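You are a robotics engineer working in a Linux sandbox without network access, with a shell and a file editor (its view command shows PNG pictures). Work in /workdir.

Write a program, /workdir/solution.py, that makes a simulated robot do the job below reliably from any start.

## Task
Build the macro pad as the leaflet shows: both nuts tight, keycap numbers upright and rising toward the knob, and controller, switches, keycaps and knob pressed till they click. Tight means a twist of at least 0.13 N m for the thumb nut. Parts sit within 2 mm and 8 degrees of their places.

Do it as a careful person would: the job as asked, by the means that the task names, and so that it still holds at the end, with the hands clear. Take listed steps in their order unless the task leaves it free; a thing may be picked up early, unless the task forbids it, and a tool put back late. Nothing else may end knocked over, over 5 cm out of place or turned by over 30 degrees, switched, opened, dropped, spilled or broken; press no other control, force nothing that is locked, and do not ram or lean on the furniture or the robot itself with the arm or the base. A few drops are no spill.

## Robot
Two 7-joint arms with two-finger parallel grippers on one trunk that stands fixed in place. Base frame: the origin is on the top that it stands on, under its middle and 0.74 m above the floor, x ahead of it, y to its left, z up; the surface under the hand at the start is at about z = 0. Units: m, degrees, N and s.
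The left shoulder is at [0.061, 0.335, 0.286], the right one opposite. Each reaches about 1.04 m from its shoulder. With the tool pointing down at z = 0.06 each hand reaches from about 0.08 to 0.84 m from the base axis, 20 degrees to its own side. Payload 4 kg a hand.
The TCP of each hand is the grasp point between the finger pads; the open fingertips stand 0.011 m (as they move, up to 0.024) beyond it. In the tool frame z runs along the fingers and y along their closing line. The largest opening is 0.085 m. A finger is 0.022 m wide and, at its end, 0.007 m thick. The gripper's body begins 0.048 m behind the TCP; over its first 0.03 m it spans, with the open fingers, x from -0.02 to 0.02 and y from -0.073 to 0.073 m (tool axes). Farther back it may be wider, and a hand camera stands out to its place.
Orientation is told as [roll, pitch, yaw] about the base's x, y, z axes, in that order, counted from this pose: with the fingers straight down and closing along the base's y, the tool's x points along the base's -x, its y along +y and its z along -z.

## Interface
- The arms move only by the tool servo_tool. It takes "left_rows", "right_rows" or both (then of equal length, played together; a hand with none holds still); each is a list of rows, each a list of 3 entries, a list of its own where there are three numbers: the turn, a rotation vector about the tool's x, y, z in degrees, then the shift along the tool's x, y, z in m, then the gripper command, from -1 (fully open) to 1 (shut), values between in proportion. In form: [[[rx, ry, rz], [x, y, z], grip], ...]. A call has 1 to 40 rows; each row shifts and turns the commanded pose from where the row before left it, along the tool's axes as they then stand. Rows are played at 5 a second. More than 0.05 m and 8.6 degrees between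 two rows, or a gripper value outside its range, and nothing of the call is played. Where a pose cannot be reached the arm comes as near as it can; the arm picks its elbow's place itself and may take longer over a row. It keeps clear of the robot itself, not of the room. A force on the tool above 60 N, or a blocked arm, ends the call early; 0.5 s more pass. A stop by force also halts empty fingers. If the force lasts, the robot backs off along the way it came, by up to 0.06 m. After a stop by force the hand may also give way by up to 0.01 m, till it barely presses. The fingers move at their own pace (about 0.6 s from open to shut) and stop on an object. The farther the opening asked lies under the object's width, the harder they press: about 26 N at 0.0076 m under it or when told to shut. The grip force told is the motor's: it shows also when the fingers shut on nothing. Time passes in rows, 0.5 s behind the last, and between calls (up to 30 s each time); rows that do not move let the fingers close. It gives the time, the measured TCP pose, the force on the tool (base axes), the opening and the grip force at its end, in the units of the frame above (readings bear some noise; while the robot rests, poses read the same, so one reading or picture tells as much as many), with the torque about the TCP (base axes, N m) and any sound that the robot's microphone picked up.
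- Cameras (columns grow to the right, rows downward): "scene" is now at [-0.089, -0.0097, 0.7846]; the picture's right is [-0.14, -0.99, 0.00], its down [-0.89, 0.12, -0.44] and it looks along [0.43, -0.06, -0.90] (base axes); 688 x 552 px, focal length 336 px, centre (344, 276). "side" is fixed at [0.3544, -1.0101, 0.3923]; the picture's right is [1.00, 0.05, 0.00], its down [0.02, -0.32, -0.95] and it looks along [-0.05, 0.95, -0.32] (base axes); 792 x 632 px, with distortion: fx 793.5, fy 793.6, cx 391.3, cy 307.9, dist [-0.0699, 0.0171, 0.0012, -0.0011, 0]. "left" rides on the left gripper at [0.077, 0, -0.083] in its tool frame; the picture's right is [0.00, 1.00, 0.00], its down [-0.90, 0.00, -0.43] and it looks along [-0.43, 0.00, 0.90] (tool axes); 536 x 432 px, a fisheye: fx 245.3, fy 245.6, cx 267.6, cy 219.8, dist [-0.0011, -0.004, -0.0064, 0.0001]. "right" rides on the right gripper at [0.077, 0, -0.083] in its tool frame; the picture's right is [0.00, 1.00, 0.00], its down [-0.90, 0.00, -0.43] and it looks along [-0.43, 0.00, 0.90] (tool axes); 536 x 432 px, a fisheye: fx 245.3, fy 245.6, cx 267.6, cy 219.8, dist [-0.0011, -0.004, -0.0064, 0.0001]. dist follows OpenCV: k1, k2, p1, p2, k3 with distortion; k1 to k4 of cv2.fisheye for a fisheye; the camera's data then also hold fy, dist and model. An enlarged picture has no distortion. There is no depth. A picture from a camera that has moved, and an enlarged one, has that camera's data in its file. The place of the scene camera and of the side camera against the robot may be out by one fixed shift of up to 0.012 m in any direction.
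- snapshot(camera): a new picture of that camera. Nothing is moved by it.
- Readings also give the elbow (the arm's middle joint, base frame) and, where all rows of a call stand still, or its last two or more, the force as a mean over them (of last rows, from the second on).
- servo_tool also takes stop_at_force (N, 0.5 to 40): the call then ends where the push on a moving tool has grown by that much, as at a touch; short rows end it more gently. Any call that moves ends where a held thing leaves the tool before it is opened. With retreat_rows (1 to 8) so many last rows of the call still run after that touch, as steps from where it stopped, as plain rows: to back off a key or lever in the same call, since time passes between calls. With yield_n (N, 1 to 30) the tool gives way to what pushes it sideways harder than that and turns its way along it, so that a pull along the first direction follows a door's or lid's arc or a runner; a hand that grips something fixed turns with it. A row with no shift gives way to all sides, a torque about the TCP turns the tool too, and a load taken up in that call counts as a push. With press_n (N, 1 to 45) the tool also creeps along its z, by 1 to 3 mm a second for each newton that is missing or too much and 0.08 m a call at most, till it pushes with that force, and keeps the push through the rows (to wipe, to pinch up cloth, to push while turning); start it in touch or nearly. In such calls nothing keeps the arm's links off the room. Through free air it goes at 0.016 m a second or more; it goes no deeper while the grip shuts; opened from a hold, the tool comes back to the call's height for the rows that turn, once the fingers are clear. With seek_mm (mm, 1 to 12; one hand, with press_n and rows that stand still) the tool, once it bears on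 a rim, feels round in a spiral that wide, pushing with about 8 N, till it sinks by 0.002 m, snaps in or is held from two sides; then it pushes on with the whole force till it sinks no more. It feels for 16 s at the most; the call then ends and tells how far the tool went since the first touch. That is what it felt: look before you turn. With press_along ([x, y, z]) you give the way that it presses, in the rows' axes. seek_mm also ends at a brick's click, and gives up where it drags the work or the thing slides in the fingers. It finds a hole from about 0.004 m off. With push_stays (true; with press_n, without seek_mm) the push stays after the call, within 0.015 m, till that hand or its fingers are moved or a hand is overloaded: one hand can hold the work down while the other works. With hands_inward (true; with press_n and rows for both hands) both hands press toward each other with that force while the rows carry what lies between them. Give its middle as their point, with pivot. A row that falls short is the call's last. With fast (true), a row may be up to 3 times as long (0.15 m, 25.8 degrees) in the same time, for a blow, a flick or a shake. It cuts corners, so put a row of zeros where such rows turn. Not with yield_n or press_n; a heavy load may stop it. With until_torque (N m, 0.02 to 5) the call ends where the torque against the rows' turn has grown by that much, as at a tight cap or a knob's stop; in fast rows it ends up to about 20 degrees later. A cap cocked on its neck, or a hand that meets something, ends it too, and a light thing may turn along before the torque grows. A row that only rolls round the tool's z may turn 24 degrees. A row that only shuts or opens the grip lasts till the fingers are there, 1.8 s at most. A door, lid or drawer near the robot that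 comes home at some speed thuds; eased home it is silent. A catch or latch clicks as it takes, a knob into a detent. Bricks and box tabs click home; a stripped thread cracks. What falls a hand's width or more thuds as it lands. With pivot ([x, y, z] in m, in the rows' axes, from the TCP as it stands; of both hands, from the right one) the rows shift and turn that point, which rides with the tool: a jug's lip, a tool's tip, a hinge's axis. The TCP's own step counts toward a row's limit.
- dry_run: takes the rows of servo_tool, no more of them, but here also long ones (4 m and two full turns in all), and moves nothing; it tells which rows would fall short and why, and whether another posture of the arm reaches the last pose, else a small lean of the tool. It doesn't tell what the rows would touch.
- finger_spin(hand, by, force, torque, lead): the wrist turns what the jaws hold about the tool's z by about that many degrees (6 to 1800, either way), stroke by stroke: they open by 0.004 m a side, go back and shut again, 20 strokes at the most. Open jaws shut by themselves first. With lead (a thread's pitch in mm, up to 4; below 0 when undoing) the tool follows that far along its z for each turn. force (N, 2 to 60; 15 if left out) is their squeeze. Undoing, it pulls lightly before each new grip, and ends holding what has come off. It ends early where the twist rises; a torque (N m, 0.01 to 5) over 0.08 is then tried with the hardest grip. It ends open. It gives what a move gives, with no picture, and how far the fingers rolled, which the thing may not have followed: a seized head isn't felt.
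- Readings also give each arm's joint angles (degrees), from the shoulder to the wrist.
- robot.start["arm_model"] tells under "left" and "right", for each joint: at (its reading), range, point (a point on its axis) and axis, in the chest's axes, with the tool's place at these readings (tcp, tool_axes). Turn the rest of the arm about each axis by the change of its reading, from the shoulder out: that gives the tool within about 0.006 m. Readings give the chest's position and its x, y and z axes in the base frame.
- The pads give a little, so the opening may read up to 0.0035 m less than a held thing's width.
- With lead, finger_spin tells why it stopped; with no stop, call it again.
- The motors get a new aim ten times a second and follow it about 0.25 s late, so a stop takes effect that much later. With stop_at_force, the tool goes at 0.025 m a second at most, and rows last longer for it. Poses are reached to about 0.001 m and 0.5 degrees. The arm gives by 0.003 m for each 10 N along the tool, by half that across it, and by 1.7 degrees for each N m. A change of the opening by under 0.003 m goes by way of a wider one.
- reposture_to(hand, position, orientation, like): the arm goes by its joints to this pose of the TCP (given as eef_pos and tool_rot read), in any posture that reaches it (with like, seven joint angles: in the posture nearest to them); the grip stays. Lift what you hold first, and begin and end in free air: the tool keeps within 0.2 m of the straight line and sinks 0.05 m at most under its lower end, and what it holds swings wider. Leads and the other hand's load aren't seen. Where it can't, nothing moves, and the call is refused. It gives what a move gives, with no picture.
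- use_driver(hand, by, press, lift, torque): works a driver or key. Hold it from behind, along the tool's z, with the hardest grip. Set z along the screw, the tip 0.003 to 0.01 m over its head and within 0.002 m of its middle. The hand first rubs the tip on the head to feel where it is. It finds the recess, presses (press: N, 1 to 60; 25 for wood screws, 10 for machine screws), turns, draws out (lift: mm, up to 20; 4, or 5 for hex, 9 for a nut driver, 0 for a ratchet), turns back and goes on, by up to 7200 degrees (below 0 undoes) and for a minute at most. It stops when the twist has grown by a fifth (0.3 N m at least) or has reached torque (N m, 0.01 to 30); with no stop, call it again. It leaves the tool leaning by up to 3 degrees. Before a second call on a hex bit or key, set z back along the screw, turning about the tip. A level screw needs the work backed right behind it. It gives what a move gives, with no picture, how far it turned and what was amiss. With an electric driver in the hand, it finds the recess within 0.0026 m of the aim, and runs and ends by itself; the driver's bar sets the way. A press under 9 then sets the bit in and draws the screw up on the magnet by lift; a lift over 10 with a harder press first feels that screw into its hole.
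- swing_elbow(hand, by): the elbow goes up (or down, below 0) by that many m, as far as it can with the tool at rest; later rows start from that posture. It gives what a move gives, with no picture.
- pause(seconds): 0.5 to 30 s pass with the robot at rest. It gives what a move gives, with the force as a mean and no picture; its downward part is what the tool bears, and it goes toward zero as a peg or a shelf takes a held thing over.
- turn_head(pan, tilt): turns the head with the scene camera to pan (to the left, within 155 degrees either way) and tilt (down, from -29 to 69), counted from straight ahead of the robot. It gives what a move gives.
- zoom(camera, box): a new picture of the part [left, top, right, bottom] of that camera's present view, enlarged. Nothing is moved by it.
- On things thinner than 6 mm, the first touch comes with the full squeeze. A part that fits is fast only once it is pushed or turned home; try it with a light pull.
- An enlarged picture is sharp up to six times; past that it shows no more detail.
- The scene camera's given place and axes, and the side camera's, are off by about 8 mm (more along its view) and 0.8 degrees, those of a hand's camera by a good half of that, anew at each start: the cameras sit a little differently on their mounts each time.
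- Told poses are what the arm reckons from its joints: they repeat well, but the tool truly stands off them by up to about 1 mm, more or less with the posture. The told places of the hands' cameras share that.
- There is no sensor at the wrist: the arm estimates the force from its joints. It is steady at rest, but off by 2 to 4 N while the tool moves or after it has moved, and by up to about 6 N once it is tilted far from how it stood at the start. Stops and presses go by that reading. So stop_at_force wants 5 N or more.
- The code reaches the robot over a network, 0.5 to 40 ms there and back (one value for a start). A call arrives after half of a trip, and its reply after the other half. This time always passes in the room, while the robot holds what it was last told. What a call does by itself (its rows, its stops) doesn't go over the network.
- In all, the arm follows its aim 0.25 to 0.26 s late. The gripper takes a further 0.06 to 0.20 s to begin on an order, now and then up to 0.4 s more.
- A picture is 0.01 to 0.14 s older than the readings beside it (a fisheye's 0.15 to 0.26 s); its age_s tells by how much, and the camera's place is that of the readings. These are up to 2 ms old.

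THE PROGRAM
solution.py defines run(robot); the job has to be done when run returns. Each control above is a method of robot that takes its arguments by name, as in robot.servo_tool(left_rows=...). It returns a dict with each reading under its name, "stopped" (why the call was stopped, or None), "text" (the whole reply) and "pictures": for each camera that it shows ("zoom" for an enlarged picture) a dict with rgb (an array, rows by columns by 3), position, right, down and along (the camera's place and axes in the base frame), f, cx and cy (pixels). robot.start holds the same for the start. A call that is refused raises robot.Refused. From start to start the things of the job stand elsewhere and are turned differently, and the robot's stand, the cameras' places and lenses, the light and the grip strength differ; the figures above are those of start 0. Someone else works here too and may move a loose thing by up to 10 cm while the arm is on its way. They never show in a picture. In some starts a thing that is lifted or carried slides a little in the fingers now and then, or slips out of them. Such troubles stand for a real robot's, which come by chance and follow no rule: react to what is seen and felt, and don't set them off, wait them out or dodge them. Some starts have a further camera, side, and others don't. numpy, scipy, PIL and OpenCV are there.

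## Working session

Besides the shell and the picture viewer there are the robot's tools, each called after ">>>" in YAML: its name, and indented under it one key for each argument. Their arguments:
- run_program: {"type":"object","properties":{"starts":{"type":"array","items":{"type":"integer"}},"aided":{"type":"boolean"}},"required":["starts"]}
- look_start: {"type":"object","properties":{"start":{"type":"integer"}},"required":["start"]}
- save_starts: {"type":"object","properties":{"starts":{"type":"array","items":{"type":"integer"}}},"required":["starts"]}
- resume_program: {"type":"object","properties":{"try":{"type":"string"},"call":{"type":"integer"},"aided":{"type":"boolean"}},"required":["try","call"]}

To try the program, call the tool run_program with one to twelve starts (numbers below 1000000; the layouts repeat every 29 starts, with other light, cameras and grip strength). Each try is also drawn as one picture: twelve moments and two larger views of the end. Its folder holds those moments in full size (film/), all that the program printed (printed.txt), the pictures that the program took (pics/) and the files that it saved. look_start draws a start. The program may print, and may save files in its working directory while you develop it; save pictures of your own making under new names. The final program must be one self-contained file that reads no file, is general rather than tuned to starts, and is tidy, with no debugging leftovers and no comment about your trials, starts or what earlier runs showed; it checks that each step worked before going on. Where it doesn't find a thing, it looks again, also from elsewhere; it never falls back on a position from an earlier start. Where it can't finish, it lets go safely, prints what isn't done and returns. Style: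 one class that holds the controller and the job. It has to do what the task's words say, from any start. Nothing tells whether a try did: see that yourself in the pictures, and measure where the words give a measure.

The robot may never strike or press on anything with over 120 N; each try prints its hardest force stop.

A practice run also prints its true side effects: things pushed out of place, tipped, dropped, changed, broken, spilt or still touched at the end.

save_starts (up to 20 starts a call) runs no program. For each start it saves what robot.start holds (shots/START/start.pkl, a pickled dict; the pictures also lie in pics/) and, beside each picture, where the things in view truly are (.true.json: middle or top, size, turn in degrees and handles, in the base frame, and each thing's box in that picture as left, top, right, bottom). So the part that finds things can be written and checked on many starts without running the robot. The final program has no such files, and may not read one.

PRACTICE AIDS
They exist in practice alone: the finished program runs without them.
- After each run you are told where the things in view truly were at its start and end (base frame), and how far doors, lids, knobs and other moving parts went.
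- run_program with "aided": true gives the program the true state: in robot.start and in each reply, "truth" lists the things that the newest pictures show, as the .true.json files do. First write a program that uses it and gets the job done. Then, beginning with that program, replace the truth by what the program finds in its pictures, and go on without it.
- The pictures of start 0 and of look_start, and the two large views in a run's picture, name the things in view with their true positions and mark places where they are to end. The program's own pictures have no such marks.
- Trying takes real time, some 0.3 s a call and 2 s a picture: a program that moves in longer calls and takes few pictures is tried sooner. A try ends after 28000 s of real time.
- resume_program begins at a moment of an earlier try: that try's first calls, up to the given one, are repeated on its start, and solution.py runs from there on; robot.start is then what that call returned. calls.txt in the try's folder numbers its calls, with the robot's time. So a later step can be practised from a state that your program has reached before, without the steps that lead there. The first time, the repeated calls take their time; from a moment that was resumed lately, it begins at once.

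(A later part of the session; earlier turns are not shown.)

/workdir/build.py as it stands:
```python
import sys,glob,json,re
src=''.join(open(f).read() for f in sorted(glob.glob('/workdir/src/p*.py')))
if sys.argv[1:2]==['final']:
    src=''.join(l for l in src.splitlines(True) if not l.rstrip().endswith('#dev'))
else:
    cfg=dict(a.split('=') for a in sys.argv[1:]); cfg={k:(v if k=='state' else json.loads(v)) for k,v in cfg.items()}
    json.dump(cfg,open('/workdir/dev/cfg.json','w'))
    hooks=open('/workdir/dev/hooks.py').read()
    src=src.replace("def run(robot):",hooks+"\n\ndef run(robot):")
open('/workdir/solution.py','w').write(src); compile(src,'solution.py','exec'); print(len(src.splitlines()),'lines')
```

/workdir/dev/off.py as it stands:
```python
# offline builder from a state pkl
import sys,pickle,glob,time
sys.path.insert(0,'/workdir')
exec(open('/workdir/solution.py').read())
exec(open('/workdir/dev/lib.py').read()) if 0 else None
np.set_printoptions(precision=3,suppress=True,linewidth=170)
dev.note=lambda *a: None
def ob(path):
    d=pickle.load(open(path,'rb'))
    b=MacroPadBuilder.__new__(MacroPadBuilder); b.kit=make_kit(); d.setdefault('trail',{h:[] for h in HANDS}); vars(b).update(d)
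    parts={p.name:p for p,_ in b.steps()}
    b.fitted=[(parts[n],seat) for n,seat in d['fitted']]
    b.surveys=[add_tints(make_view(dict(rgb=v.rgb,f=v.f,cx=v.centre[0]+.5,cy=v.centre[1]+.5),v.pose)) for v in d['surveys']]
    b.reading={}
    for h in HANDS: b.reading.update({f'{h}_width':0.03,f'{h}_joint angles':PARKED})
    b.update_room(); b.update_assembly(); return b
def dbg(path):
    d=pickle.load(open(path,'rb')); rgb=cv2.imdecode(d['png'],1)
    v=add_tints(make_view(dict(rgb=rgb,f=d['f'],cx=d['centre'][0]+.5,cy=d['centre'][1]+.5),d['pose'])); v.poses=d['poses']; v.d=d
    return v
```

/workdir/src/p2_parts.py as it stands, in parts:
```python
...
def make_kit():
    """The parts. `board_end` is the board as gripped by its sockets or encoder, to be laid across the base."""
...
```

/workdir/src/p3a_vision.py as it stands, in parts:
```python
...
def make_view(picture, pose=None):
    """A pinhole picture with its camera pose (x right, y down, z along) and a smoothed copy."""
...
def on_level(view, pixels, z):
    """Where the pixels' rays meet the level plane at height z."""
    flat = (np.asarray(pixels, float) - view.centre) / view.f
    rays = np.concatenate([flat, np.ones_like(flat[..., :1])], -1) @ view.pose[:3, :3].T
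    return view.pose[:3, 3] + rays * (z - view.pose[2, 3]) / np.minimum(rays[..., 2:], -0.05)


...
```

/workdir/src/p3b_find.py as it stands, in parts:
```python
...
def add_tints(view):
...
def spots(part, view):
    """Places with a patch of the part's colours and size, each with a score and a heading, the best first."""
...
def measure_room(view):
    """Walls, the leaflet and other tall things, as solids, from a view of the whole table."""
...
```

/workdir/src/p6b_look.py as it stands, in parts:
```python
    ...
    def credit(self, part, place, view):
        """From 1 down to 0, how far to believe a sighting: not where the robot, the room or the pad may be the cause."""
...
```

```bash
cd /workdir; cat runs/032_start45/log.txt | cut -c1-250; cat runs/032_start45/calls.txt | cut -c1-160 | head -70; ls runs/032_start45/dbg; cat src/p4_arm.py
```

```text
c4 t15 r0 004_pads_left 0.840 [2.13 3.56 3.20]
c8 t22 r7 008_pads_right 0.878 [1.78 -1.45 -4.05]
c33 t43 r34 STOP reposture_to stopped (left hand): the force on the tool passed its limit at 60 N (the readings are from after the stop); th (([-0.09 0.51 0.25] [-125.10 -6.30 5.30 123.30 0.70 62.70 130.20]) ([0.40 -0.33 0.66] [0.40 -5.10 0.50 50.20 
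c34 t44 r35 STOP reposture_to stopped (left hand): the force on the tool passed its limit at 60 N (the readings are from after the stop); th (([0.02 0.68 0.26] [-95.90 9.60 1.10 105.30 -0.10 64.80 117.70]) ([0.40 -0.33 0.66] [0.40 -5.10 0.50 50.20 0.
c35 t45 r35 STOP reposture_to stopped (left hand): the force on the tool passed its limit at 60 N (the readings are from after the stop); th (([0.03 0.69 0.26] [-95.60 9 0.80 106.40 -1.40 63.10 118.60]) ([0.40 -0.33 0.66] [0.40 -5.10 0.50 50.20 0.20 
c35 t45 r35 no path [-95 8 0 107 -2 62 119] [-83 18 0 96 0 66 113]
c36 t46 r36 STOP reposture_to stopped (left hand): the force on the tool passed its limit at 60 N (the readings are from after the stop); th (([0.04 0.69 0.26] [-94.70 8.40 0.30 107.30 -2.30 61.90 118.60]) ([0.40 -0.33 0.66] [0.40 -5.10 0.50 50.20 0.
c37 t48 r37 STOP reposture_to stopped (left hand): the force on the tool passed its limit at 60 N (the readings are from after the stop); th (([0.06 0.69 0.26] [-95.40 8.30 -1.70 107.80 -4.10 60.20 130.80]) ([0.40 -0.33 0.66] [0.40 -5.10 0.50 50.10 0
c38 t49 r37 STOP reposture_to stopped (left hand): the force on the tool passed its limit at 60 N (the readings are from after the stop); th (([0.06 0.70 0.26] [-94.90 9 -2.70 106.90 -3.50 60.80 135.40]) ([0.40 -0.33 0.66] [0.40 -5.10 0.50 50.20 0.20
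c38 t49 r37 no path [-94 10 -2 106 -4 61 140] [-82 19 0 95 0 67 142]
c42 t55 r41 STOP reposture_to stopped (left hand): the arm was blocked (hand on something outside); the commanded pose is now the measured o (([0.11 0.69 0.26] [-79.70 9.90 0.60 105.40 2.20 64.20 80.60]) ([0.40 -0.33 0.66] [0.40 -5.10 0.50 50.20 0.10
c49 t67 r57 049_base 0.884 0.707 0.772 [202.7 208.8 1.1] yaw 170.9 tilt 0.8
c49 t67 r60 scene error [-6.43 20.61]
c49 t67 r60 ===== 0 board
1 12.4 s reposture_to
2 13.7 s servo_tool
3 14.7 s pause
4 14.7 s zoom
5 19.7 s reposture_to
6 21.0 s servo_tool
7 22.0 s pause
8 22.0 s zoom
9 24.8 s turn_head
10 25.8 s pause
11 25.8 s snapshot
12 26.0 s zoom
13 26.1 s zoom
14 26.1 s zoom
15 26.1 s zoom
16 26.2 s zoom
17 26.2 s zoom
18 28.0 s turn_head
19 29.1 s pause
20 29.1 s snapshot
21 29.1 s zoom
22 29.1 s zoom
23 29.2 s zoom
24 29.2 s zoom
25 29.2 s zoom
26 29.3 s zoom
27 34.3 s reposture_to
28 35.3 s pause
29 35.4 s zoom
30 39.3 s reposture_to
31 40.4 s pause
32 40.4 s zoom
33 43.0 s reposture_to
34 44.0 s reposture_to
35 45.1 s reposture_to
36 46.5 s reposture_to
37 47.6 s reposture_to
38 48.7 s reposture_to
39 52.2 s reposture_to
40 53.2 s pause
41 53.2 s zoom
42 54.9 s reposture_to
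43 59.1 s reposture_to
44 63.1 s reposture_to
45 64.1 s pause
46 64.1 s zoom
47 65.6 s reposture_to
48 66.6 s pause
49 66.6 s zoom
004_pads_left.jpg
004_pads_left.pkl
008_pads_right.jpg
008_pads_right.pkl
049_base.jpg
049_base.pkl

# ---------------------------------------------------------------- the arms

HANDS = ("left", "right")
SIDE = {"left": 1, "right": -1}
UPPER_ARM, FOREARM, WRIST_TO_TCP = 0.4208, 0.3143, 0.3095
JOINT_SIGNS = {"left": np.array([-1, 1, 1, 1, 1, 1, 1]), "right": np.array([1, 1, -1, 1, -1, 1, -1])}
JOINT_LOW = np.array([-170, -120, -170, 14, -170, -112, -168])
JOINT_HIGH = np.array([170, 120, 170, 141, 170, 112, 168])
POINTING_DOWN = turn("y", 180)
FULL_OPENING = 0.085
PARKED = np.array([0, -5, 0, 50, 0, 105, 90.0])
CAMERA = frame(np.array([[0, -0.9026, -0.4304], [1, 0, 0], [0, -0.4304, 0.9026]]), [0.077, 0, -0.083])
TRAVEL_HEIGHT = 0.09
ARM_GIVE = 0.3 * MM  # along the tool, for each N
SEARCH_PLACES = [(0.15, 0.48), (0.15, 0.18), (0.4, 0.45), (0.4, 0.15), (0.0, 0.5), (0.0, 0.16), (0.6, 0.42),
                 (0.15, -0.48), (0.15, -0.18), (0.4, -0.45), (0.4, -0.15), (0.0, -0.5), (0.0, -0.16), (0.6, -0.42)]


def other_hand(hand):
    return HANDS[hand == "left"]


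def shoulder(hand):
    return np.array([0.06, 0.33 * SIDE[hand], 0.2858])


def skeleton(hand, joints):
    """Elbow, wrist and tool pose at these joint angles."""
    q = joints * JOINT_SIGNS[hand]
    elbow = shift(*shoulder(hand)) @ turn("z", q[0]) @ turn("y", q[1]) @ shift(z=UPPER_ARM)
    wrist = elbow @ turn("z", q[2]) @ turn("y", q[3]) @ shift(z=FOREARM)
    tool = wrist @ turn("z", q[4]) @ turn("y", q[5]) @ turn("z", q[6] + 180) @ shift(z=WRIST_TO_TCP)
    return elbow[:3, 3], wrist[:3, 3], tool


def ball_angles(axes, share):
    """Turns about z, y and z that give the axes: the way with the smaller turns, the last weighed by `share`."""
    first = np.degrees(np.arctan2(axes[1, 2], axes[0, 2]))
    second = np.degrees(np.arccos(np.clip(axes[2, 2], -1, 1)))
    third = np.degrees(np.arctan2(axes[2, 1], -axes[2, 0]))
    if (1 - share) * abs(first) + share * abs(third) > 90:
        return first - np.copysign(180, first), -second, third - np.copysign(180, third)
    return first, second, third


def posture(hand, tool, swivel):
    """Joint angles for the tool pose, with the elbow swung inward by `swivel` degrees; None if out of range."""
    span = tool[:3, 3] - WRIST_TO_TCP * tool[:3, 2] - shoulder(hand)
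    length = np.linalg.norm(span)
    bend = (length ** 2 - UPPER_ARM ** 2 - FOREARM ** 2) / (2 * UPPER_ARM * FOREARM)
    if abs(bend) >= 1:
        return None
    bend = np.degrees(np.arccos(bend))
    lift = np.degrees(np.arccos((length ** 2 + UPPER_ARM ** 2 - FOREARM ** 2) / (2 * length * UPPER_ARM)))
    upper = (turn("z", np.degrees(np.arctan2(span[1], span[0]))) @ turn("y", np.degrees(np.arccos(span[2] / length)))
             @ turn("z", swivel * SIDE[hand]) @ turn("y", -lift))
    rest = inverse(upper @ turn("y", bend)) @ tool @ turn("z", 180)
    joints = np.r_[ball_angles(upper, 0.5), bend, ball_angles(rest, 0.0)] * JOINT_SIGNS[hand]
    return joints if (joints > JOINT_LOW).all() and (joints < JOINT_HIGH).all() else None


def follow(hand, joints, step):
    """The joint angles after a small step of the tool, which the arm shares out with the least motion."""
    tool = skeleton(hand, joints)[2]
    slopes = np.array([difference(skeleton(hand, joints + change)[2], tool) for change in 0.1 * np.eye(7)]).T / 0.1
    return joints + np.linalg.pinv(slopes) @ step


def robot_solids():
    """The mast with its foot and bracket, and the arms' fixed columns."""
    return [solid(None, ring(49, sides=12), 0, 45), solid(None, ring(40, sides=12), 45, 300),
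            block(0, 0.067, -0.015, 0.015, 0.115, 0.089),
            solid(None, ring(25, (-20, 0), 8), 110, 850, ring(70, (-150, 0), 8))] + [
        solid(None, ring(48, shoulder(hand)[:2] / MM, 12), 0, 340) for hand in HANDS]


def hand_balls(opening):
    """Balls (x, y, z, radius) in the tool's frame that fill the hand; the first four are the fingertips."""
    tip, balls = finger_reach(opening), []
    for side in (-1, 1):
        balls[:0] = [(x, side * (opening / 2 + 0.005), tip - 0.008, 0.008) for x in (-0.005, 0.005)]
        balls += [(0, side * (opening / 2 + 0.014), -0.022, 0.016), (0, side * (0.043 + 0.1 * opening), -0.052, 0.021),
                  (0.045, side * 0.025, -0.17, 0.024)]
    return np.array(balls + [(0, 0, -0.06, 0.025), (0, 0, -0.105, 0.038), (0, 0, -0.145, 0.044), (0, 0, -0.195, 0.044),
                             (0, 0, -0.25, 0.044), (0.083, 0, -0.098, 0.018), (0.055, 0, -0.115, 0.012)])


def arm_balls(hand, joints):
    """Balls in the base frame that fill the arm from the shoulder to the wrist; the first three are by its column."""
    elbow, wrist, _ = skeleton(hand, joints)
    upper, lower = np.linspace(shoulder(hand), elbow, 6), np.linspace(elbow, wrist, 5)[1:]
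    return np.vstack([np.c_[upper, np.full(6, 0.062)], np.c_[lower, np.full(4, 0.058)]])


def parked_balls(hand):
    """Balls in the base frame that fill the parked arm with its hand."""
    balls = hand_balls(FULL_OPENING)
    return np.vstack([arm_balls(hand, PARKED), np.c_[apply(skeleton(hand, PARKED)[2], balls[:, :3]), balls[:, 3]]])


PARKED_BALLS = {hand: parked_balls(hand) for hand in HANDS}
PAD_BULK = edge_model([block(-0.126, 0.126, -0.022, 0.022, 0.036)], 1000)


def upright_tool(place, yaw, lean=0.0):
    """The tool pointing down at a place, its camera toward `yaw`; a lean above zero lifts the camera."""
    return shift(*place) @ turn("z", yaw + 180) @ POINTING_DOWN @ turn("y", lean)


def square_holds(part, pose):
    """Where the pads may lie flat on the part: the closing line's heading, the width, and points of the faces."""
    for pair, along in itertools.product(part.sides, np.arange(-60, 61, 15) * MM if part.long else [0]):
        face = pose @ shift(pair.x) @ turn("z", pair.across) @ shift(y=along)
        slope, length = abs(face[2, 0]), min(pair.half_length, 0.011)
        if slope <= part.slope and abs(along) <= pair.half_length:
            band = apply(face, [(0, y, z) for y in np.linspace(-length, length, 7) for z in np.linspace(*part.band, 5)])
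            sink = slope * pair.width / 2 * part.long
            yield Record(heading=heading(face), width=pair.width, centre=band.mean(0), band=band - UP * sink, sink=sink,
                         cost=7.5 * abs(along) + 6 * slope * part.long + 0.5 * (pair.x > 0))


def skewed_holds(part, pose):
    """Holds on a small part from every side, for where its faces cannot be got at."""
    corners, middle = apply(pose, part.model.corners), apply(pose, part.middle)
    for by in range(0, 180, 20):
        line = turn("z", by)[:3, 0]
        span = (corners - middle) @ line
        band = middle + np.array(list(itertools.product((-4, 0, 4), repeat=3))) * MM
        yield Record(heading=by, width=np.ptp(span), centre=middle + line * (span.min() + span.max()) / 2,
                     band=band, sink=0, cost=40 * np.ptp(span) - 0.6)


def grasps(part, pose, holds, for_seat):
    """Ways to grip the part where it lies, each with the tool's pose, its lean and how much of the faces it covers."""
    floor = 0.0 if part.long else max(apply(pose, part.model.corners)[:, 2].min(), 0.0)
    across, deep = np.meshgrid([0] if part.long else np.arange(-8, 8.1, 2), np.arange(-12, 16.1, 0.4), indexing="ij")
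    offsets = np.stack([across, np.zeros_like(across), deep], -1) * MM
    for hold, facing in itertools.product(holds, (-90, 90)):
        tip, yaw = finger_reach(hold.width), hold.heading + facing
        level = upright_tool(hold.centre, yaw)
        own = np.degrees(np.arctan2(-pose[:3, 2] @ level[:3, 0], -pose[:3, 2] @ level[:3, 2]))
        slants = [0] if part.long else (0, 10, -10, 20, -20, 31, -31, 42, -42)
        leans = own + np.array(slants) if for_seat else [own * part.long, 15, -15, 30, -25, -33, 45, 55]
        for lean in (lean for lean in leans if -36 <= lean <= 58):
            start = upright_tool(hold.centre, yaw, lean) @ shift(z=-tip)
            corners = apply(start, offsets[..., None, :] + [(-0.011, 0, tip), (0.011, 0, tip)])
            free = (corners[..., 2].min(-1) > floor + 0.7 * MM) & (deep < 6.1 + 4 * part.long + hold.sink / MM)
            if for_seat or part.long:
                free &= apply(inverse(pose), corners)[..., 2].min(-1) > part.lowest - hold.sink
            inside = apply(inverse(start), hold.band) - offsets[..., None, :]
            bite = np.minimum(0.011 - np.abs(inside[..., 0]), tip - inside[..., 2])
            covers = np.clip(bite / (3 * MM), 0, 1).mean(-1) * free
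            for i, j in enumerate(np.argmax(covers + 0.001 * free * deep, axis=1)):
                if covers[i, j] > part.firm:
                    yield Record(tool=start @ shift(*offsets[i, j]), width=hold.width, lean=lean, slant=lean - own,
                                 kind=(round(yaw), round(lean)),  #dev
                                 cover=covers[i, j], offset=abs(across[i, j]), cost=hold.cost,
                                 waist=apply(inverse(pose), hold.centre))


def putting_leans(load):
    """The tool's leans for laying a held part down, each after how badly it would then land; the best first."""
    part, leans = load.part, np.arange(-36, 59, 2)
    ups = np.c_[np.sin(np.radians(leans)), 0 * leans, -np.cos(np.radians(leans))]
    tilts = np.degrees(np.arccos(np.clip(ups @ load.pose[:3, 2], -1, 1)))
    falls = (apply(load.pose, part.model.corners) @ ups.T).min(0) - (fingertips(load.width) @ ups.T).min(0)
    off = np.abs(tilts - np.clip(tilts, *part.calm)) + 0.1 * np.abs(tilts - part.calm[0])
    return sorted(zip(off + 0.02 * np.abs(leans) + 2.5 * np.maximum(falls, 0) / MM, leans))


def turns_left(pose, seat):
    """By how many degrees a nut can surely still be turned, but at least a short stroke."""
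    return max((pose[2, 3] - seat[2, 3] - 0.4 * MM) / PITCH * 360, 57)


def crowding(part, pose, tool, opening, view):
    """The share of the fingers' room that the view shows taken up by something other than the part."""
    tip = finger_reach(opening)
    points = apply(tool, [(x, side * (opening / 2 + y * MM), tip - z * MM) for side in (-1, 1)
                          for x in np.linspace(-0.012, 0.012, 7) for y, z in ((0, 0), (4, 0), (8, 0), (15, 8))])
    back = inverse(pose)
    points = points[~hidden(part.model, apply(back, points + 2 * (points - view.pose[:3, 3]) * 0.2),
                            apply(back, view.pose[:3, 3]))]
    if not len(points):
        return 0.0
    pixels = project(view, points)[None]
    tints, sharp = sample(view.tint, pixels)[0], sample(view.sharpness, pixels)[0] > 0.06
    coloured = (unlike(tints, "wood") > 0.55) & (unlike(tints, "brown") > 0.5)
    wooden = (sharp | (unlike(tints, "wood") > 0.55)) * (0.4 if apply(tool, (0, 0, tip))[2] > 0.007 else 1.0)
    return float(np.maximum(coloured, wooden).sum() / 56)
```

View /workdir/runs/032_start45/pics/014_scene.png

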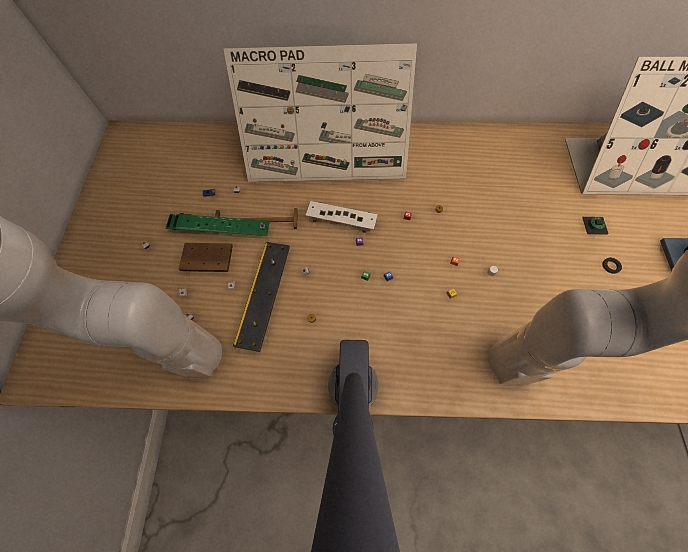

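```bash
cd /workdir; python3 build.py >/dev/null; cat > dev/t_wall.py <<'EOF'
exec(open('/workdir/dev/off.py').read())
import json
from PIL import Image
def pic(run,name):
    d=json.load(open(f'{run}/pics/{name}.json')); d=d.get('camera',d)
    d['rgb']=np.array(Image.open(f'{run}/pics/{name}.png').convert('RGB')); return d
if __name__=='__main__':
    p=pic('runs/032_start45','014_scene'); print({k:v for k,v in p.items() if k!='rgb'})
    v=add_tints(make_view(p)); kit=make_kit()
    room=measure_room(v)
    for s in room: print(s.corners.min(0),s.corners.max(0))
    for s in spots(kit.base,v)[:6]: print(s)
    for px in [(108,122),(60,243),(0,400),(20,345)]: print(px,on_level(v,np.array(px,float),0))
    b=ob('runs/032_start45/state_49.pkl')
    for s in spots(kit.base,v)[:6]: print(b.credit(kit.base,s.place,v))
    whole = Record(**{**vars(kit.base), "model": b.assembly})
    for s in spots(whole,v)[:6]: print(s)
EOF
python3 dev/t_wall.py; cat src/p3a_vision.py; sed -n 1,168p src/p2_parts.py
```

```text
{'position': [-0.0913, 0.0001, 0.7824], 'right': [0.0014, -1.0, 0.0], 'down': [-0.9128, -0.0012, -0.4083], 'along': [0.4083, 0.0006, -0.9128], 'f': 356.8, 'cx': 344.0, 'cy': 276.0, 'age_s': 0.02}
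[-1.     0.854  0.   ] [2.    1.854 2.   ]
[ 0.884 -2.     0.   ] [1.904 2.    2.   ]
[ 0.424 -0.634  0.   ] [0.604 0.018 0.263]
[0.424 0.102 0.   ] [0.604 0.71  0.263]
namespace(place=array([-0.033, -0.019,  0.01 ]), score=0.2966594994068146, heading=0)
namespace(place=array([-0.03 , -0.019,  0.01 ]), score=0.2966594994068146, heading=0)
namespace(place=array([-0.027, -0.019,  0.01 ]), score=0.2966594994068146, heading=0)
namespace(place=array([-0.024, -0.019,  0.01 ]), score=0.2966594994068146, heading=0)
namespace(place=array([-0.021, -0.019,  0.01 ]), score=0.2966594994068146, heading=0)
namespace(place=array([-0.018, -0.019,  0.01 ]), score=0.2966594994068146, heading=0)
(108, 122) [0.758 0.702 0.   ]
(60, 243) [ 0.347  0.711 -0.   ]
(0, 400) [-0.026  0.714  0.   ]
(20, 345) [0.089 0.715 0.   ]

# ---------------------------------------------------------------- pictures and model fitting

def make_view(picture, pose=None):
    """A pinhole picture with its camera pose (x right, y down, z along) and a smoothed copy."""
    if pose is None:
        pose = camera_pose(picture)
    rgb = np.ascontiguousarray(picture["rgb"][:, :, :3])
    tone = cv2.GaussianBlur(rgb.astype(np.float32), (0, 0), 0.9)
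    return Record(rgb=rgb, tone=tone, pose=pose, f=picture["f"], covers=[],
                  centre=np.array([picture["cx"], picture["cy"]]) - 0.5, size=np.array(rgb.shape[1::-1]))


def camera_pose(picture):
    axes = np.array([picture["right"], picture["down"], picture["along"]], float).T
    return frame(Rotation.from_matrix(axes).as_matrix(), picture["position"])


def project(view, points):
    seen = apply(inverse(view.pose), points)
    return seen[..., :2] / np.maximum(seen[..., 2:], 1e-3) * view.f + view.centre


def on_level(view, pixels, z):
    """Where the pixels' rays meet the level plane at height z."""
    flat = (np.asarray(pixels, float) - view.centre) / view.f
    rays = np.concatenate([flat, np.ones_like(flat[..., :1])], -1) @ view.pose[:3, :3].T
    return view.pose[:3, 3] + rays * (z - view.pose[2, 3]) / np.minimum(rays[..., 2:], -0.05)


def sample(image, pixels):
    pixels = pixels.astype(np.float32)
    return cv2.remap(image, pixels[..., 0], pixels[..., 1], cv2.INTER_LINEAR, borderMode=cv2.BORDER_REPLICATE)


def visible_edges(model, pose, view, most=700):
    """The edge points that the view should show: their indices, pixels and normals in the picture."""
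    eye = apply(inverse(pose), view.pose[:3, 3])
    sight = unit(eye - model.points)
    first, second = np.sum(sight * model.first, 1), np.sum(sight * model.second, 1)
    shown = np.where(model.rounded, first * second < 0, np.maximum(first, second) > 0.03)
    pixels = project(view, apply(pose, model.points))
    shown &= ((pixels > 4) & (pixels < view.size - 5)).all(1) & (np.abs(np.sum(sight * model.along, 1)) < 0.97)
    index = np.flatnonzero(shown)
    index = index[np.linspace(0, len(index) - 1, min(len(index), most)).astype(int)]
    index = index[~hidden(model, model.points[index], eye)]
    for cover, place in view.covers:
        back = inverse(place)
        index = index[~hidden(cover, apply(back @ pose, model.points[index]), apply(back, view.pose[:3, 3]))]
    ahead = project(view, apply(pose, model.points[index] + 0.1 * MM * model.along[index]))
    along = unit(ahead - pixels[index])
    return index, pixels[index], np.c_[-along[:, 1], along[:, 0]]


def nearest_edges(view, pixels, normals, reach):
    """For each point the offset along its normal to the likeliest edge in the picture, and its clearness."""
    steps = np.arange(-int(2.5 * reach) - 3, int(2.5 * reach) + 4)
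    line = pixels[:, None] + steps[None, :, None] * normals[:, None]
    side = 1.5 * np.c_[normals[:, 1], -normals[:, 0]][:, None]
    profile = sum(sample(view.tone, line + k * side) for k in (-1, 0, 1)) / 3
    slope = np.linalg.norm(profile[:, 2:] - profile[:, :-2], axis=2) / 2
    before, peak, after = slope[:, :-2], slope[:, 1:-1], slope[:, 2:]
    offset = steps[2:-2] + np.clip((after - before) / (2 * np.maximum(2 * peak - before - after, 1e-6)), -0.5, 0.5)
    faint = 0.045 * (profile[:, 2:-2].mean(2) + 25)
    clear = np.where((peak >= before) & (peak > after), peak ** 2 / (peak ** 2 + faint ** 2), 0.0)
    best = np.argmax(clear * np.exp(-0.5 * (offset / reach) ** 2), axis=1)
    rows = np.arange(len(pixels))
    return offset[rows, best], clear[rows, best]


def edge_terms(model, pose, view, reach, most=700):
    """Offsets to the picture's edges, their weights, and how they change with a step of the pose."""
    index, pixels, normals = visible_edges(model, pose, view, most)
    if not len(index):
        return np.zeros(0), np.zeros(0), np.zeros((0, 6)), np.zeros((0, 3))
    offset, clear = nearest_edges(view, pixels, normals, reach)
    points = apply(pose, model.points[index])
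    seen = apply(inverse(view.pose), points)
    slope = np.c_[normals, -np.sum(normals * seen[:, :2], 1) / seen[:, 2]] * view.f / seen[:, 2:]
    slope = slope @ view.pose[:3, :3].T
    weight = clear * np.exp(-0.5 * (offset / reach) ** 2)
    return offset, weight, np.c_[slope, np.cross(points - pose[:3, 3], slope)], points


def fit(model, pose, views, leeway, reaches=(8, 5, 3, 2, 1.3), axes=np.eye(3)):
    """Pulls the model onto the views' edges. `leeway` is how far off it may be: along the axes (mm) and about them."""
    prior, spread = pose, np.r_[np.multiply(leeway[:3], MM), np.radians(leeway[3:])]
    scaled = np.kron(np.eye(2), axes) / spread
    stiffness = scaled @ scaled.T
    for reach in reaches:
        for _ in range(4):
            matrix, pull = stiffness.copy(), stiffness @ difference(prior, pose)
            for view in views:
                offset, weight, slopes, _ = edge_terms(model, pose, view, reach)
                weight = weight / (4 * reach ** 2)
                matrix += slopes.T @ (slopes * weight[:, None])
                pull += slopes.T @ (offset * weight)
            step = np.linalg.solve(matrix, pull)
            pose = moved(pose, step)
            if np.abs(step[:3]).max() < 0.01 * MM * reach and np.abs(step[3:]).max() < 0.0005 * reach:
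                break
    return pose


def match(model, pose, views, reach=1.5, most=700):
    """The share of the model's visible edges that the views bear out."""
    weights = np.concatenate([edge_terms(model, pose, view, reach, most)[1] for view in views])
    return float(weights.sum() / max(len(weights), 40))


def support(model, pose, views):
    """How strongly the views speak for a pose, to compare poses: edges that show count for it, missing ones against."""
    return float(sum(np.sum(edge_terms(model, pose, view, 1.5, 3000)[1] - 0.3) for view in views))


def coarser(view, factor):
    """The view with so many times fewer pixels to a side."""
    tone = cv2.resize(view.tone, None, fx=1 / factor, fy=1 / factor, interpolation=cv2.INTER_AREA)
    return Record(tone=tone, pose=view.pose, f=view.f / factor, covers=view.covers,
                  centre=(view.centre + 0.5) / factor - 0.5, size=np.array(tone.shape[1::-1]))


def search(model, starts, views, leeway, factor, axes=np.eye(3), most=20):
    """Fits the model from the likeliest of many starts, first in coarser views, and gives the best pose."""
    rough = [coarser(view, factor) for view in views]
    starts = sorted(starts, key=lambda start: -match(model, start, rough, 3, 150))[:most]
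    poses = [fit(model, start, rough, leeway, (5, 3, 2, 1.3), axes) for start in starts]
    poses = sorted(poses, key=lambda pose: -match(model, pose, rough))[:most // 4]
    poses = [fit(model, pose, views, leeway, (5, 3, 2, 1.3), axes) for pose in poses]
    return max(poses, key=lambda pose: support(model, pose, views))


# ---------------------------------------------------------------- the kit
# The pad's frame: x toward the knob, y away from the yellow stripe, z up from the table.

KEYS = [(-47.625 + 19.05 * i, y) for i, y in enumerate((-6, -2, 3, 6, 3, -2))]
STUDS = [(-76, 5), (76, 5)]
CAP_COLOURS = ("red", "orange", "yellow", "green", "blue", "purple")
BOARD_LEVEL, PLATE_LEVEL, PLATE_TOP = 18.0, 19.6, 24.55
PITCH = 0.8 * MM


def base_shape():
    pieces = [solid("dark", oblong(131, 30, 0.8), 0, 10, edges="t"),
              mark("yellow", oblong(126.5, 2.2, at=(0, -26.5)), 11.2)]
    for x, y in ((-119, 16), (0, 17), (119, 16)):
        pieces += [solid("yellow", ring(3.55, (x, way * y), 6, 30), 11, 18) for way in (-1, 1)]
    for at in STUDS:
        pieces += [solid("yellow", ring(5.55, at, 6, 30), 11, 18), solid("grey", ring(2.5, at, 16), 18, 33, edges="r"),
                   solid("grey", ring(2.5, at, 16), 33, 34, ring(1.5, at, 16), edges="t")]
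    return edge_model(pieces, 1.0)


def board_shape():
    pieces = [solid("green", oblong(126, 22), 0, 1.6)]
    pieces += [mark(None, ring(2.85, at, 16), 1.6) for at in STUDS + KEYS]
    pieces += [solid("dark", oblong(2.15, 17.2, at=(-112 + x, 0)), 1.6, 6.6) for x in (-7.62, 7.62)]
    pieces += [solid("grey", oblong(6, 6, at=(112, 0)), 1.6, 8.1), solid("grey", ring(3, (112, 0)), 8.1, 21, edges="r"),
               solid("grey", ring(3, (112, 0)), 21, 21.8, ring(2, (112, 0)), edges="t")]
    return edge_model(pieces, 1.0)


def plate_shape():
    pieces = [solid("grey", oblong(87, 22), 0, 5)]
    pieces += [mark("wood", oblong(7.1, 7.1, at=at), 5) for at in KEYS]
    pieces += [mark("wood", ring(2.8, at, 16), 5) for at in STUDS]
    return edge_model(pieces, 1.0)


def nut_shape():
    return edge_model([solid("yellow", ring(6.2, sides=16), 0, 2.5, edges="br"),
                       solid("yellow", ring(9, sides=16), 2.5, 11.5, edges="brt"),
                       solid("yellow", ring(9, sides=16), 11.5, 12, ring(8.5, sides=16), edges="t"),
                       mark(None, ring(2.55, sides=16), 12), mark(None, ring(2.55, sides=16), 0, -1)], 0.7)


def controller_shape():
    pieces = [solid("blue", oblong(9, 16.45), 6.4, 8), solid("dark", oblong(3.5, 3.5, at=(0, -3)), 8, 9),
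              solid("grey", oblong(4.4, 3.45, 0.7, at=(0, 13.9)), 8, 11, edges="bt")]
    for x in (-7.62, 7.62):
        pieces += [solid("dark", oblong(1.25, 15.25, at=(x, 0)), 4, 6.4, edges="b"),
                   solid(None, oblong(0.4, 14.4, at=(x, 0)), 0, 4, edges="")]
        pieces += [mark(None, oblong(0.42, 0.42, at=(x, 2.54 * (i - 5.5))), 8.9) for i in range(12)]
    return edge_model(pieces, 0.7)


def switch_shape():
    return edge_model([solid("dark", ring(2, sides=12), -7.7, -4.9, edges="br"),
                       solid("dark", oblong(6.4, 6.4), -4.9, 0, oblong(6.95, 6.95), edges="bs"),
                       solid("grey", oblong(7.8, 7.8, 0.7), 0, 1, edges="bt"),
                       solid("grey", oblong(6.95, 6.95, 0.55), 1, 6.5, oblong(5.8, 5.8, 0.55), edges="bt"),
                       mark("red", oblong(3, 3), 6.6),
                       solid("red", oblong(2.04, 0.67), 6.6, 10.25, edges="st"),
                       solid("red", oblong(0.67, 2.04), 6.6, 10.25, edges="st")], 0.6)


def keycap_shape(colour):
    return edge_model([solid(colour, oblong(9.07, 9.07, 0.7), 0, 11.1, oblong(7.5, 7.5, 0.7), edges="br"),
                       solid(colour, oblong(7.5, 7.5, 0.7), 11.1, 11.7, oblong(7.04, 7.04, 0.5), edges="t")], 0.6)


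def knob_shape():
    return edge_model([solid(None, ring(10), 0, 15, edges="brt"), solid("grey", ring(10), 15, 16, ring(9), edges="t"),
                       mark(None, ring(3.2, sides=16), 0, -1)], 0.7)


def finger_reach(opening):
    """How far the fingertips stand beyond the TCP at this opening."""
    return np.sqrt((59.4 * MM) ** 2 - (opening / 2 - 4.9 * MM) ** 2) - 35.1 * MM


def pads_shape(opening):
    """The two finger pads in the tool's frame."""
    arc = np.radians([0, 30, 60, 90])
    corner = np.c_[7.4 + 3.6 * np.cos(arc), 3.6 * np.sin(arc) - 3.6]
    outline = np.vstack([(11, -37.2), corner, corner[::-1] * (-1, 1), (-11, -37.2)])
    pad = [solid(None, outline, 0, 1.57, edges="bt"), solid(None, outline, 1.57, 6.6, edges="")]
    for way in (-1, 1):
        pad += placed([mark(None, oblong(3.3, 18, at=(-3.3 * way, -19.2)), 11)], turn("y", 90 * way))
    place = shift(y=-opening / 2, z=finger_reach(opening)) @ turn("x", 90)
    return edge_model(placed(pad, place) + placed(pad, turn("z", 180) @ place), 0.8)


def fingers_shape(opening):
    """The gripper as plain blocks in the tool's frame: the pads, their thicker backs and the body."""
    inner, tip = opening / 2, finger_reach(opening)
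    finger = [block(-0.011, 0.011, inner, inner + 0.007, tip, tip - 0.038),
              block(-0.008, 0.008, inner, inner + 0.014, tip - 0.007, tip - 0.038),
              block(-0.016, 0.016, inner + 0.003, inner + 0.04, tip - 0.038, -0.08)]
    body = block(-0.02, 0.02, -0.073, 0.073, -0.048, -0.078)
    return edge_model(finger + placed(finger, turn("z", 180)) + [body], 2.0)


@functools.cache
def fingertips(opening):
    """Points on the fingers' ends, in the tool's frame."""
    points = fingers_shape(opening).points
    return points[points[:, 2] > -0.005]


def faces(across, half_width, half_length, x=0.0):
    """Two opposite faces of a part that may be gripped: across which heading, their size, and where along its x."""
    return Record(across=across, width=2 * half_width * MM, half_length=half_length * MM, x=x * MM)


def make_part(name, model, colours, area, lies, likeness, sides, band, lowest, seats, entry, slack, top, **more):
    """What the robot knows of a kind of part (mm and degrees).

    colours, area: how it shows from above. lies: how it can rest, as (heading of the tilt's axis, tilt).
    likeness: the turn after which its shape is the same. band: the heights between which the pads hold it.
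    lowest: how low on it the fingertips may be. entry: how far above its seat it first meets it.
    slack: the least and the most that it may be above its seat when let go. top: where to press on it.
    taper: how its faces slope. clear: the share of its edges that a picture must show.
    started: the height under which it is surely in its seat. calm: the tilts at which it may be laid down.
    slope: how far from level the line across the gripped faces may be. firm: the least hold that will do.
    """
    restings = [turn("x", by) @ turn("z", -about) for about, by in lies]
    restings = [raised(pose, -apply(pose, model.corners)[:, 2].min()) for pose in restings]
    low, high = model.corners.min(0), model.corners.max(0)
    usual = dict(long=False, round=False, legend=False, clicks=False, taper=0, clear=0.58, started=(entry - 1) * MM,
                 calm=(0, 18), slope=0.15, firm=0.08)
    return Record(**{**usual, **more}, name=name, model=model, colours=colours, area=area, restings=restings,
                  likeness=likeness, sides=sides, band=np.multiply(band, MM), lowest=lowest * MM,
                  middle=(low + high) / 2, radius=np.linalg.norm(high - low) / 2, entry=entry * MM,
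                  seats=[shift(*np.multiply(seat, MM)) for seat in seats], slack=np.multiply(slack, MM),
                  top=np.multiply(top, MM))


def make_kit():
    """The parts. `board_end` is the board as gripped by its sockets or encoder, to be laid across the base."""
    flat, board = dict(long=True, clear=0.68, started=6 * MM, calm=(0, 0)), board_shape()
    return Record(
        base=make_part("base", base_shape(), ("dark", "yellow"), 15700, [(0, 0)], 360, [], (1, 10), 1,
                       [], 0, (0, 0), (0, 0, 11), long=True, clear=0.55),
        board=make_part("board", board, ("green",), 11000, [(0, 0)], 360, [faces(90, 22, 60)], (0, 1.6), -4,
                        [(0, 0, BOARD_LEVEL)], 16, (-1, 4), (0, 0, 1.6), firm=0.62, **flat),
        board_end=make_part("board", board, ("green",), 11000, [(0, 0)], 360,
                            [faces(90, 17.2, 10, -112), faces(0, 9.8, 10, -112), faces(0, 6, 5, 112), faces(90, 6, 5, 112)],
                            (1.6, 6.6), 2.1, itertools.product((-37, 37), (-90, -20, 20, 90), [11]), 25, (0, 0),
                            (0, 0, 1.6), firm=0.2, **flat),
        plate=make_part("plate", plate_shape(), ("grey",), 7600, [(0, 0)], 360, [faces(90, 22, 45)], (0, 5), 0.8,
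                        [(0, 0, PLATE_LEVEL)], 14.4, (-1, 4), (0, -10, 5), slope=0.5, **flat),
        nut=make_part("nut", nut_shape(), ("yellow",), 260, [(0, 0), (11.25, 90), (0, 180)], 22.5,
                      [faces(by, 8.83, 1.7) for by in np.arange(11.25, 180, 22.5)], (2.5, 11.5), 2.5,
                      [(*at, PLATE_TOP) for at in STUDS], 9.5, (0, 4), (0, 0, 12),
                      round=True, started=6.5 * MM, clear=0.55),
        controller=make_part("controller", controller_shape(), ("blue",), 480,
                             [(0, 0), (0, 180), (90, 101), (270, 101)], 360, [faces(0, 9, 11), faces(90, 16.9, 6)],
                             (4.5, 8), 4, [(-112, 0, BOARD_LEVEL + 2.6)], 4, (1.5, 2), (0, -2, 9), clicks=True),
        switch=make_part("switch", switch_shape(), ("grey", "red"), 250, [(0, by) for by in (0, 31.3, 74, 110, 136)],
                         90, [faces(0, 7.8, 7), faces(90, 7.8, 7)], (0, 1), -2.2, [(*at, PLATE_TOP) for at in KEYS],
                         8, (2, 4), (0, 0, 10.25), clicks=True, taper=11.8, started=5 * MM, clear=0.52, calm=(26, 33)),
        caps=[make_part(f"keycap F{i + 1}", keycap_shape(colour), (colour,), 330, [(0, 0), (0, 97.8), (0, 180)], 90,
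                        [faces(0, 9, 7), faces(90, 9, 7)], (1, 11.7), 2, [(*KEYS[i], PLATE_TOP + 6.5)], 4, (1.5, 2),
                        (0, 0, 11.7), clicks=True, taper=7.8, legend=True)
              for i, colour in enumerate(CAP_COLOURS)],
        knob=make_part("knob", knob_shape(), ("grey",), 260, [(0, 0), (0, 90), (0, 180)], 15,
                       [faces(by, 9.9, 1.3) for by in np.arange(7.5, 180, 15)], (1, 15), 3, [(112, 0, BOARD_LEVEL + 12)],
                       10, (2.5, 3.5), (0, 0, 16), clicks=True, round=True, clear=0.5))Traceback (most recent call last):
  File "/workdir/dev/t_wall.py", line 14, in <module>
    b=ob('runs/032_start45/state_49.pkl')
  File "<string>", line 9, in ob
EOFError: Ran out of input
```

```bash
cd /workdir; ls shots | tr '\n' ' '; ls shots/1 shots/1/pics; ls runs | wc -l; nproc; free -g | head -2
```

```text
0 1 10 11 12 13 14 15 16 17 18 19 2 3 4 5 6 7 8 9 shots/1:
pics
start.pkl

shots/1/pics:
000_left.json
000_left.png
000_left.true.json
000_right.json
000_right.png
000_right.true.json
000_scene.json
000_scene.png
000_scene.true.json
000_side.json
000_side.png
000_side.true.json
82
2
               total        used        free      shared  buff/cache   available
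Mem:               3           0           3           0           0           3
```

>>> save_starts:
  starts: [58,59,60,61,62,63,64,65,66,67,68,69,70,71,72,73,74,75,76,77]

```text
shots/58: start.pkl, pics/000_scene.true.json, pics/000_right.true.json, pics/000_left.true.json, pics/000_side.true.json
shots/59: start.pkl, pics/000_scene.true.json, pics/000_right.true.json, pics/000_left.true.json, pics/000_side.true.json
shots/60: start.pkl, pics/000_scene.true.json, pics/000_right.true.json, pics/000_left.true.json, pics/000_side.true.json
shots/61: start.pkl, pics/000_scene.true.json, pics/000_right.true.json, pics/000_left.true.json, pics/000_side.true.json
shots/62: start.pkl, pics/000_scene.true.json, pics/000_right.true.json, pics/000_left.true.json, pics/000_side.true.json
shots/63: start.pkl, pics/000_scene.true.json, pics/000_right.true.json, pics/000_left.true.json, pics/000_side.true.json
shots/64: start.pkl, pics/000_scene.true.json, pics/000_right.true.json, pics/000_left.true.json, pics/000_side.true.json
shots/65: start.pkl, pics/000_scene.true.json, pics/000_right.true.json, pics/000_left.true.json, pics/000_side.true.json
shots/66: start.pkl, pics/000_scene.true.json, pics/000_right.true.json, pics/000_left.true.json, pics/000_side.true.json
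shots/67: start.pkl, pics/000_scene.true.json, pics/000_right.true.json, pics/000_left.true.json, pics/000_side.true.json
shots/68: start.pkl, pics/000_scene.true.json, pics/000_right.true.json, pics/000_left.true.json, pics/000_side.true.json
shots/69: start.pkl, pics/000_scene.true.json, pics/000_right.true.json, pics/000_left.true.json, pics/000_side.true.json
shots/70: start.pkl, pics/000_scene.true.json, pics/000_right.true.json, pics/000_left.true.json, pics/000_side.true.json
shots/71: start.pkl, pics/000_scene.true.json, pics/000_right.true.json, pics/000_left.true.json, pics/000_side.true.json
shots/72: start.pkl, pics/000_scene.true.json, pics/000_right.true.json, pics/000_left.true.json, pics/000_side.true.json
shots/73: start.pkl, pics/000_scene.true.json, pics/000_right.true.json, pics/000_left.true.json, pics/000_side.true.json
shots/74: start.pkl, pics/000_scene.true.json, pics/000_right.true.json, pics/000_left.true.json, pics/000_side.true.json
shots/75: start.pkl, pics/000_scene.true.json, pics/000_right.true.json, pics/000_left.true.json, pics/000_side.true.json
shots/76: start.pkl, pics/000_scene.true.json, pics/000_right.true.json, pics/000_left.true.json, pics/000_side.true.json
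shots/77: start.pkl, pics/000_scene.true.json, pics/000_right.true.json, pics/000_left.true.json, pics/000_side.true.json
```

>>> save_starts:
  starts: [87,88,89,90,91,92,93,94,95,96,97,98,99,100,101,102,103,104,105,106]

```text
shots/87: start.pkl, pics/000_scene.true.json, pics/000_right.true.json, pics/000_left.true.json, pics/000_side.true.json
shots/88: start.pkl, pics/000_scene.true.json, pics/000_right.true.json, pics/000_left.true.json, pics/000_side.true.json
shots/89: start.pkl, pics/000_scene.true.json, pics/000_right.true.json, pics/000_left.true.json, pics/000_side.true.json
shots/90: start.pkl, pics/000_scene.true.json, pics/000_right.true.json, pics/000_left.true.json, pics/000_side.true.json
shots/91: start.pkl, pics/000_scene.true.json, pics/000_right.true.json, pics/000_left.true.json, pics/000_side.true.json
shots/92: start.pkl, pics/000_scene.true.json, pics/000_right.true.json, pics/000_left.true.json, pics/000_side.true.json
shots/93: start.pkl, pics/000_scene.true.json, pics/000_right.true.json, pics/000_left.true.json, pics/000_side.true.json
shots/94: start.pkl, pics/000_scene.true.json, pics/000_right.true.json, pics/000_left.true.json, pics/000_side.true.json
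shots/95: start.pkl, pics/000_scene.true.json, pics/000_right.true.json, pics/000_left.true.json, pics/000_side.true.json
shots/96: start.pkl, pics/000_scene.true.json, pics/000_right.true.json, pics/000_left.true.json, pics/000_side.true.json
shots/97: start.pkl, pics/000_scene.true.json, pics/000_right.true.json, pics/000_left.true.json, pics/000_side.true.json
shots/98: start.pkl, pics/000_scene.true.json, pics/000_right.true.json, pics/000_left.true.json, pics/000_side.true.json
shots/99: start.pkl, pics/000_scene.true.json, pics/000_right.true.json, pics/000_left.true.json, pics/000_side.true.json
shots/100: start.pkl, pics/000_scene.true.json, pics/000_right.true.json, pics/000_left.true.json, pics/000_side.true.json
shots/101: start.pkl, pics/000_scene.true.json, pics/000_right.true.json, pics/000_left.true.json, pics/000_side.true.json
shots/102: start.pkl, pics/000_scene.true.json, pics/000_right.true.json, pics/000_left.true.json, pics/000_side.true.json
shots/103: start.pkl, pics/000_scene.true.json, pics/000_right.true.json, pics/000_left.true.json, pics/000_side.true.json
shots/104: start.pkl, pics/000_scene.true.json, pics/000_right.true.json, pics/000_left.true.json, pics/000_side.true.json
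shots/105: start.pkl, pics/000_scene.true.json, pics/000_right.true.json, pics/000_left.true.json, pics/000_side.true.json
shots/106: start.pkl, pics/000_scene.true.json, pics/000_right.true.json, pics/000_left.true.json, pics/000_side.true.json
```

>>> save_starts:
  starts: [116,117,118,119,120,121,122,123,124,125,126,127,128,129,130,131,132,133,134,135]

```text
shots/116: start.pkl, pics/000_scene.true.json, pics/000_right.true.json, pics/000_left.true.json, pics/000_side.true.json
shots/117: start.pkl, pics/000_scene.true.json, pics/000_right.true.json, pics/000_left.true.json, pics/000_side.true.json
shots/118: start.pkl, pics/000_scene.true.json, pics/000_right.true.json, pics/000_left.true.json, pics/000_side.true.json
shots/119: start.pkl, pics/000_scene.true.json, pics/000_right.true.json, pics/000_left.true.json, pics/000_side.true.json
shots/120: start.pkl, pics/000_scene.true.json, pics/000_right.true.json, pics/000_left.true.json, pics/000_side.true.json
shots/121: start.pkl, pics/000_scene.true.json, pics/000_right.true.json, pics/000_left.true.json, pics/000_side.true.json
shots/122: start.pkl, pics/000_scene.true.json, pics/000_right.true.json, pics/000_left.true.json, pics/000_side.true.json
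shots/123: start.pkl, pics/000_scene.true.json, pics/000_right.true.json, pics/000_left.true.json, pics/000_side.true.json
shots/124: start.pkl, pics/000_scene.true.json, pics/000_right.true.json, pics/000_left.true.json, pics/000_side.true.json
shots/125: start.pkl, pics/000_scene.true.json, pics/000_right.true.json, pics/000_left.true.json, pics/000_side.true.json
shots/126: start.pkl, pics/000_scene.true.json, pics/000_right.true.json, pics/000_left.true.json, pics/000_side.true.json
shots/127: start.pkl, pics/000_scene.true.json, pics/000_right.true.json, pics/000_left.true.json, pics/000_side.true.json
shots/128: start.pkl, pics/000_scene.true.json, pics/000_right.true.json, pics/000_left.true.json, pics/000_side.true.json
shots/129: start.pkl, pics/000_scene.true.json, pics/000_right.true.json, pics/000_left.true.json, pics/000_side.true.json
shots/130: start.pkl, pics/000_scene.true.json, pics/000_right.true.json, pics/000_left.true.json, pics/000_side.true.json
shots/131: start.pkl, pics/000_scene.true.json, pics/000_right.true.json, pics/000_left.true.json, pics/000_side.true.json
shots/132: start.pkl, pics/000_scene.true.json, pics/000_right.true.json, pics/000_left.true.json, pics/000_side.true.json
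shots/133: start.pkl, pics/000_scene.true.json, pics/000_right.true.json, pics/000_left.true.json, pics/000_side.true.json
shots/134: start.pkl, pics/000_scene.true.json, pics/000_right.true.json, pics/000_left.true.json, pics/000_side.true.json
shots/135: start.pkl, pics/000_scene.true.json, pics/000_right.true.json, pics/000_left.true.json, pics/000_side.true.json
```

```bash
cd /workdir; cat > dev/t_cast.py <<'EOF'
exec(open('/workdir/dev/off.py').read())
import os
rows=[]
for s in sorted(os.listdir('shots'),key=int):
    st=pickle.load(open(f'shots/{s}/start.pkl','rb')); out=[]
    for cam in ('scene','left','right'):
        v=make_view(st['pictures'][cam]); logs=np.log(v.tone+5)
        t=np.dstack([logs[...,0]-logs[...,1],logs[...,1]-logs[...,2],v.tone[...,0]])[::4,::4]
        px=np.stack(np.meshgrid(np.arange(t.shape[1]),np.arange(t.shape[0])),-1)*4
        g=on_level(v,px,0); sure=(g[...,0]>0)&(g[...,0]<0.42)&(abs(g[...,1])<0.38)
        gate=(np.abs(t[...,:2]-(0.2,0.35))<(0.17,0.24)).all(2)
        out+=list(np.median(t[sure&gate],0)) if (sure&gate).sum()>20 else [np.nan]*3
        if cam=='scene': out+=list(np.median(t[gate],0)[:2])+list(np.median(t[g[...,0]<-0.15],0)[:2])
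    rows.append([int(s)]+out)
R=np.array(rows); np.set_printoptions(precision=2)
print(np.nanpercentile(R[:,1:],[0,5,50,95,100],axis=0))
print(R[np.abs(R[:,2]-R[:,5])>0.04])
EOF
python3 dev/t_cast.py
```

```text
[[  0.04   0.14  89.04   0.05   0.16  -0.11  -0.07   0.06   0.18 100.02   0.05   0.15  97.45]
 [  0.09   0.2  101.09   0.09   0.21  -0.07  -0.03   0.08   0.19 108.01   0.09   0.19 117.63]
 [  0.14   0.25 124.33   0.14   0.26  -0.01   0.02   0.14   0.25 137.13   0.14   0.26 149.87]
 [  0.19   0.32 152.38   0.18   0.31   0.04   0.1    0.2    0.32 173.01   0.2    0.32 201.47]
 [  0.22   0.34 158.69   0.21   0.33   0.05   0.12   0.22   0.33 189.59   0.21   0.33 235.58]]
[]
```

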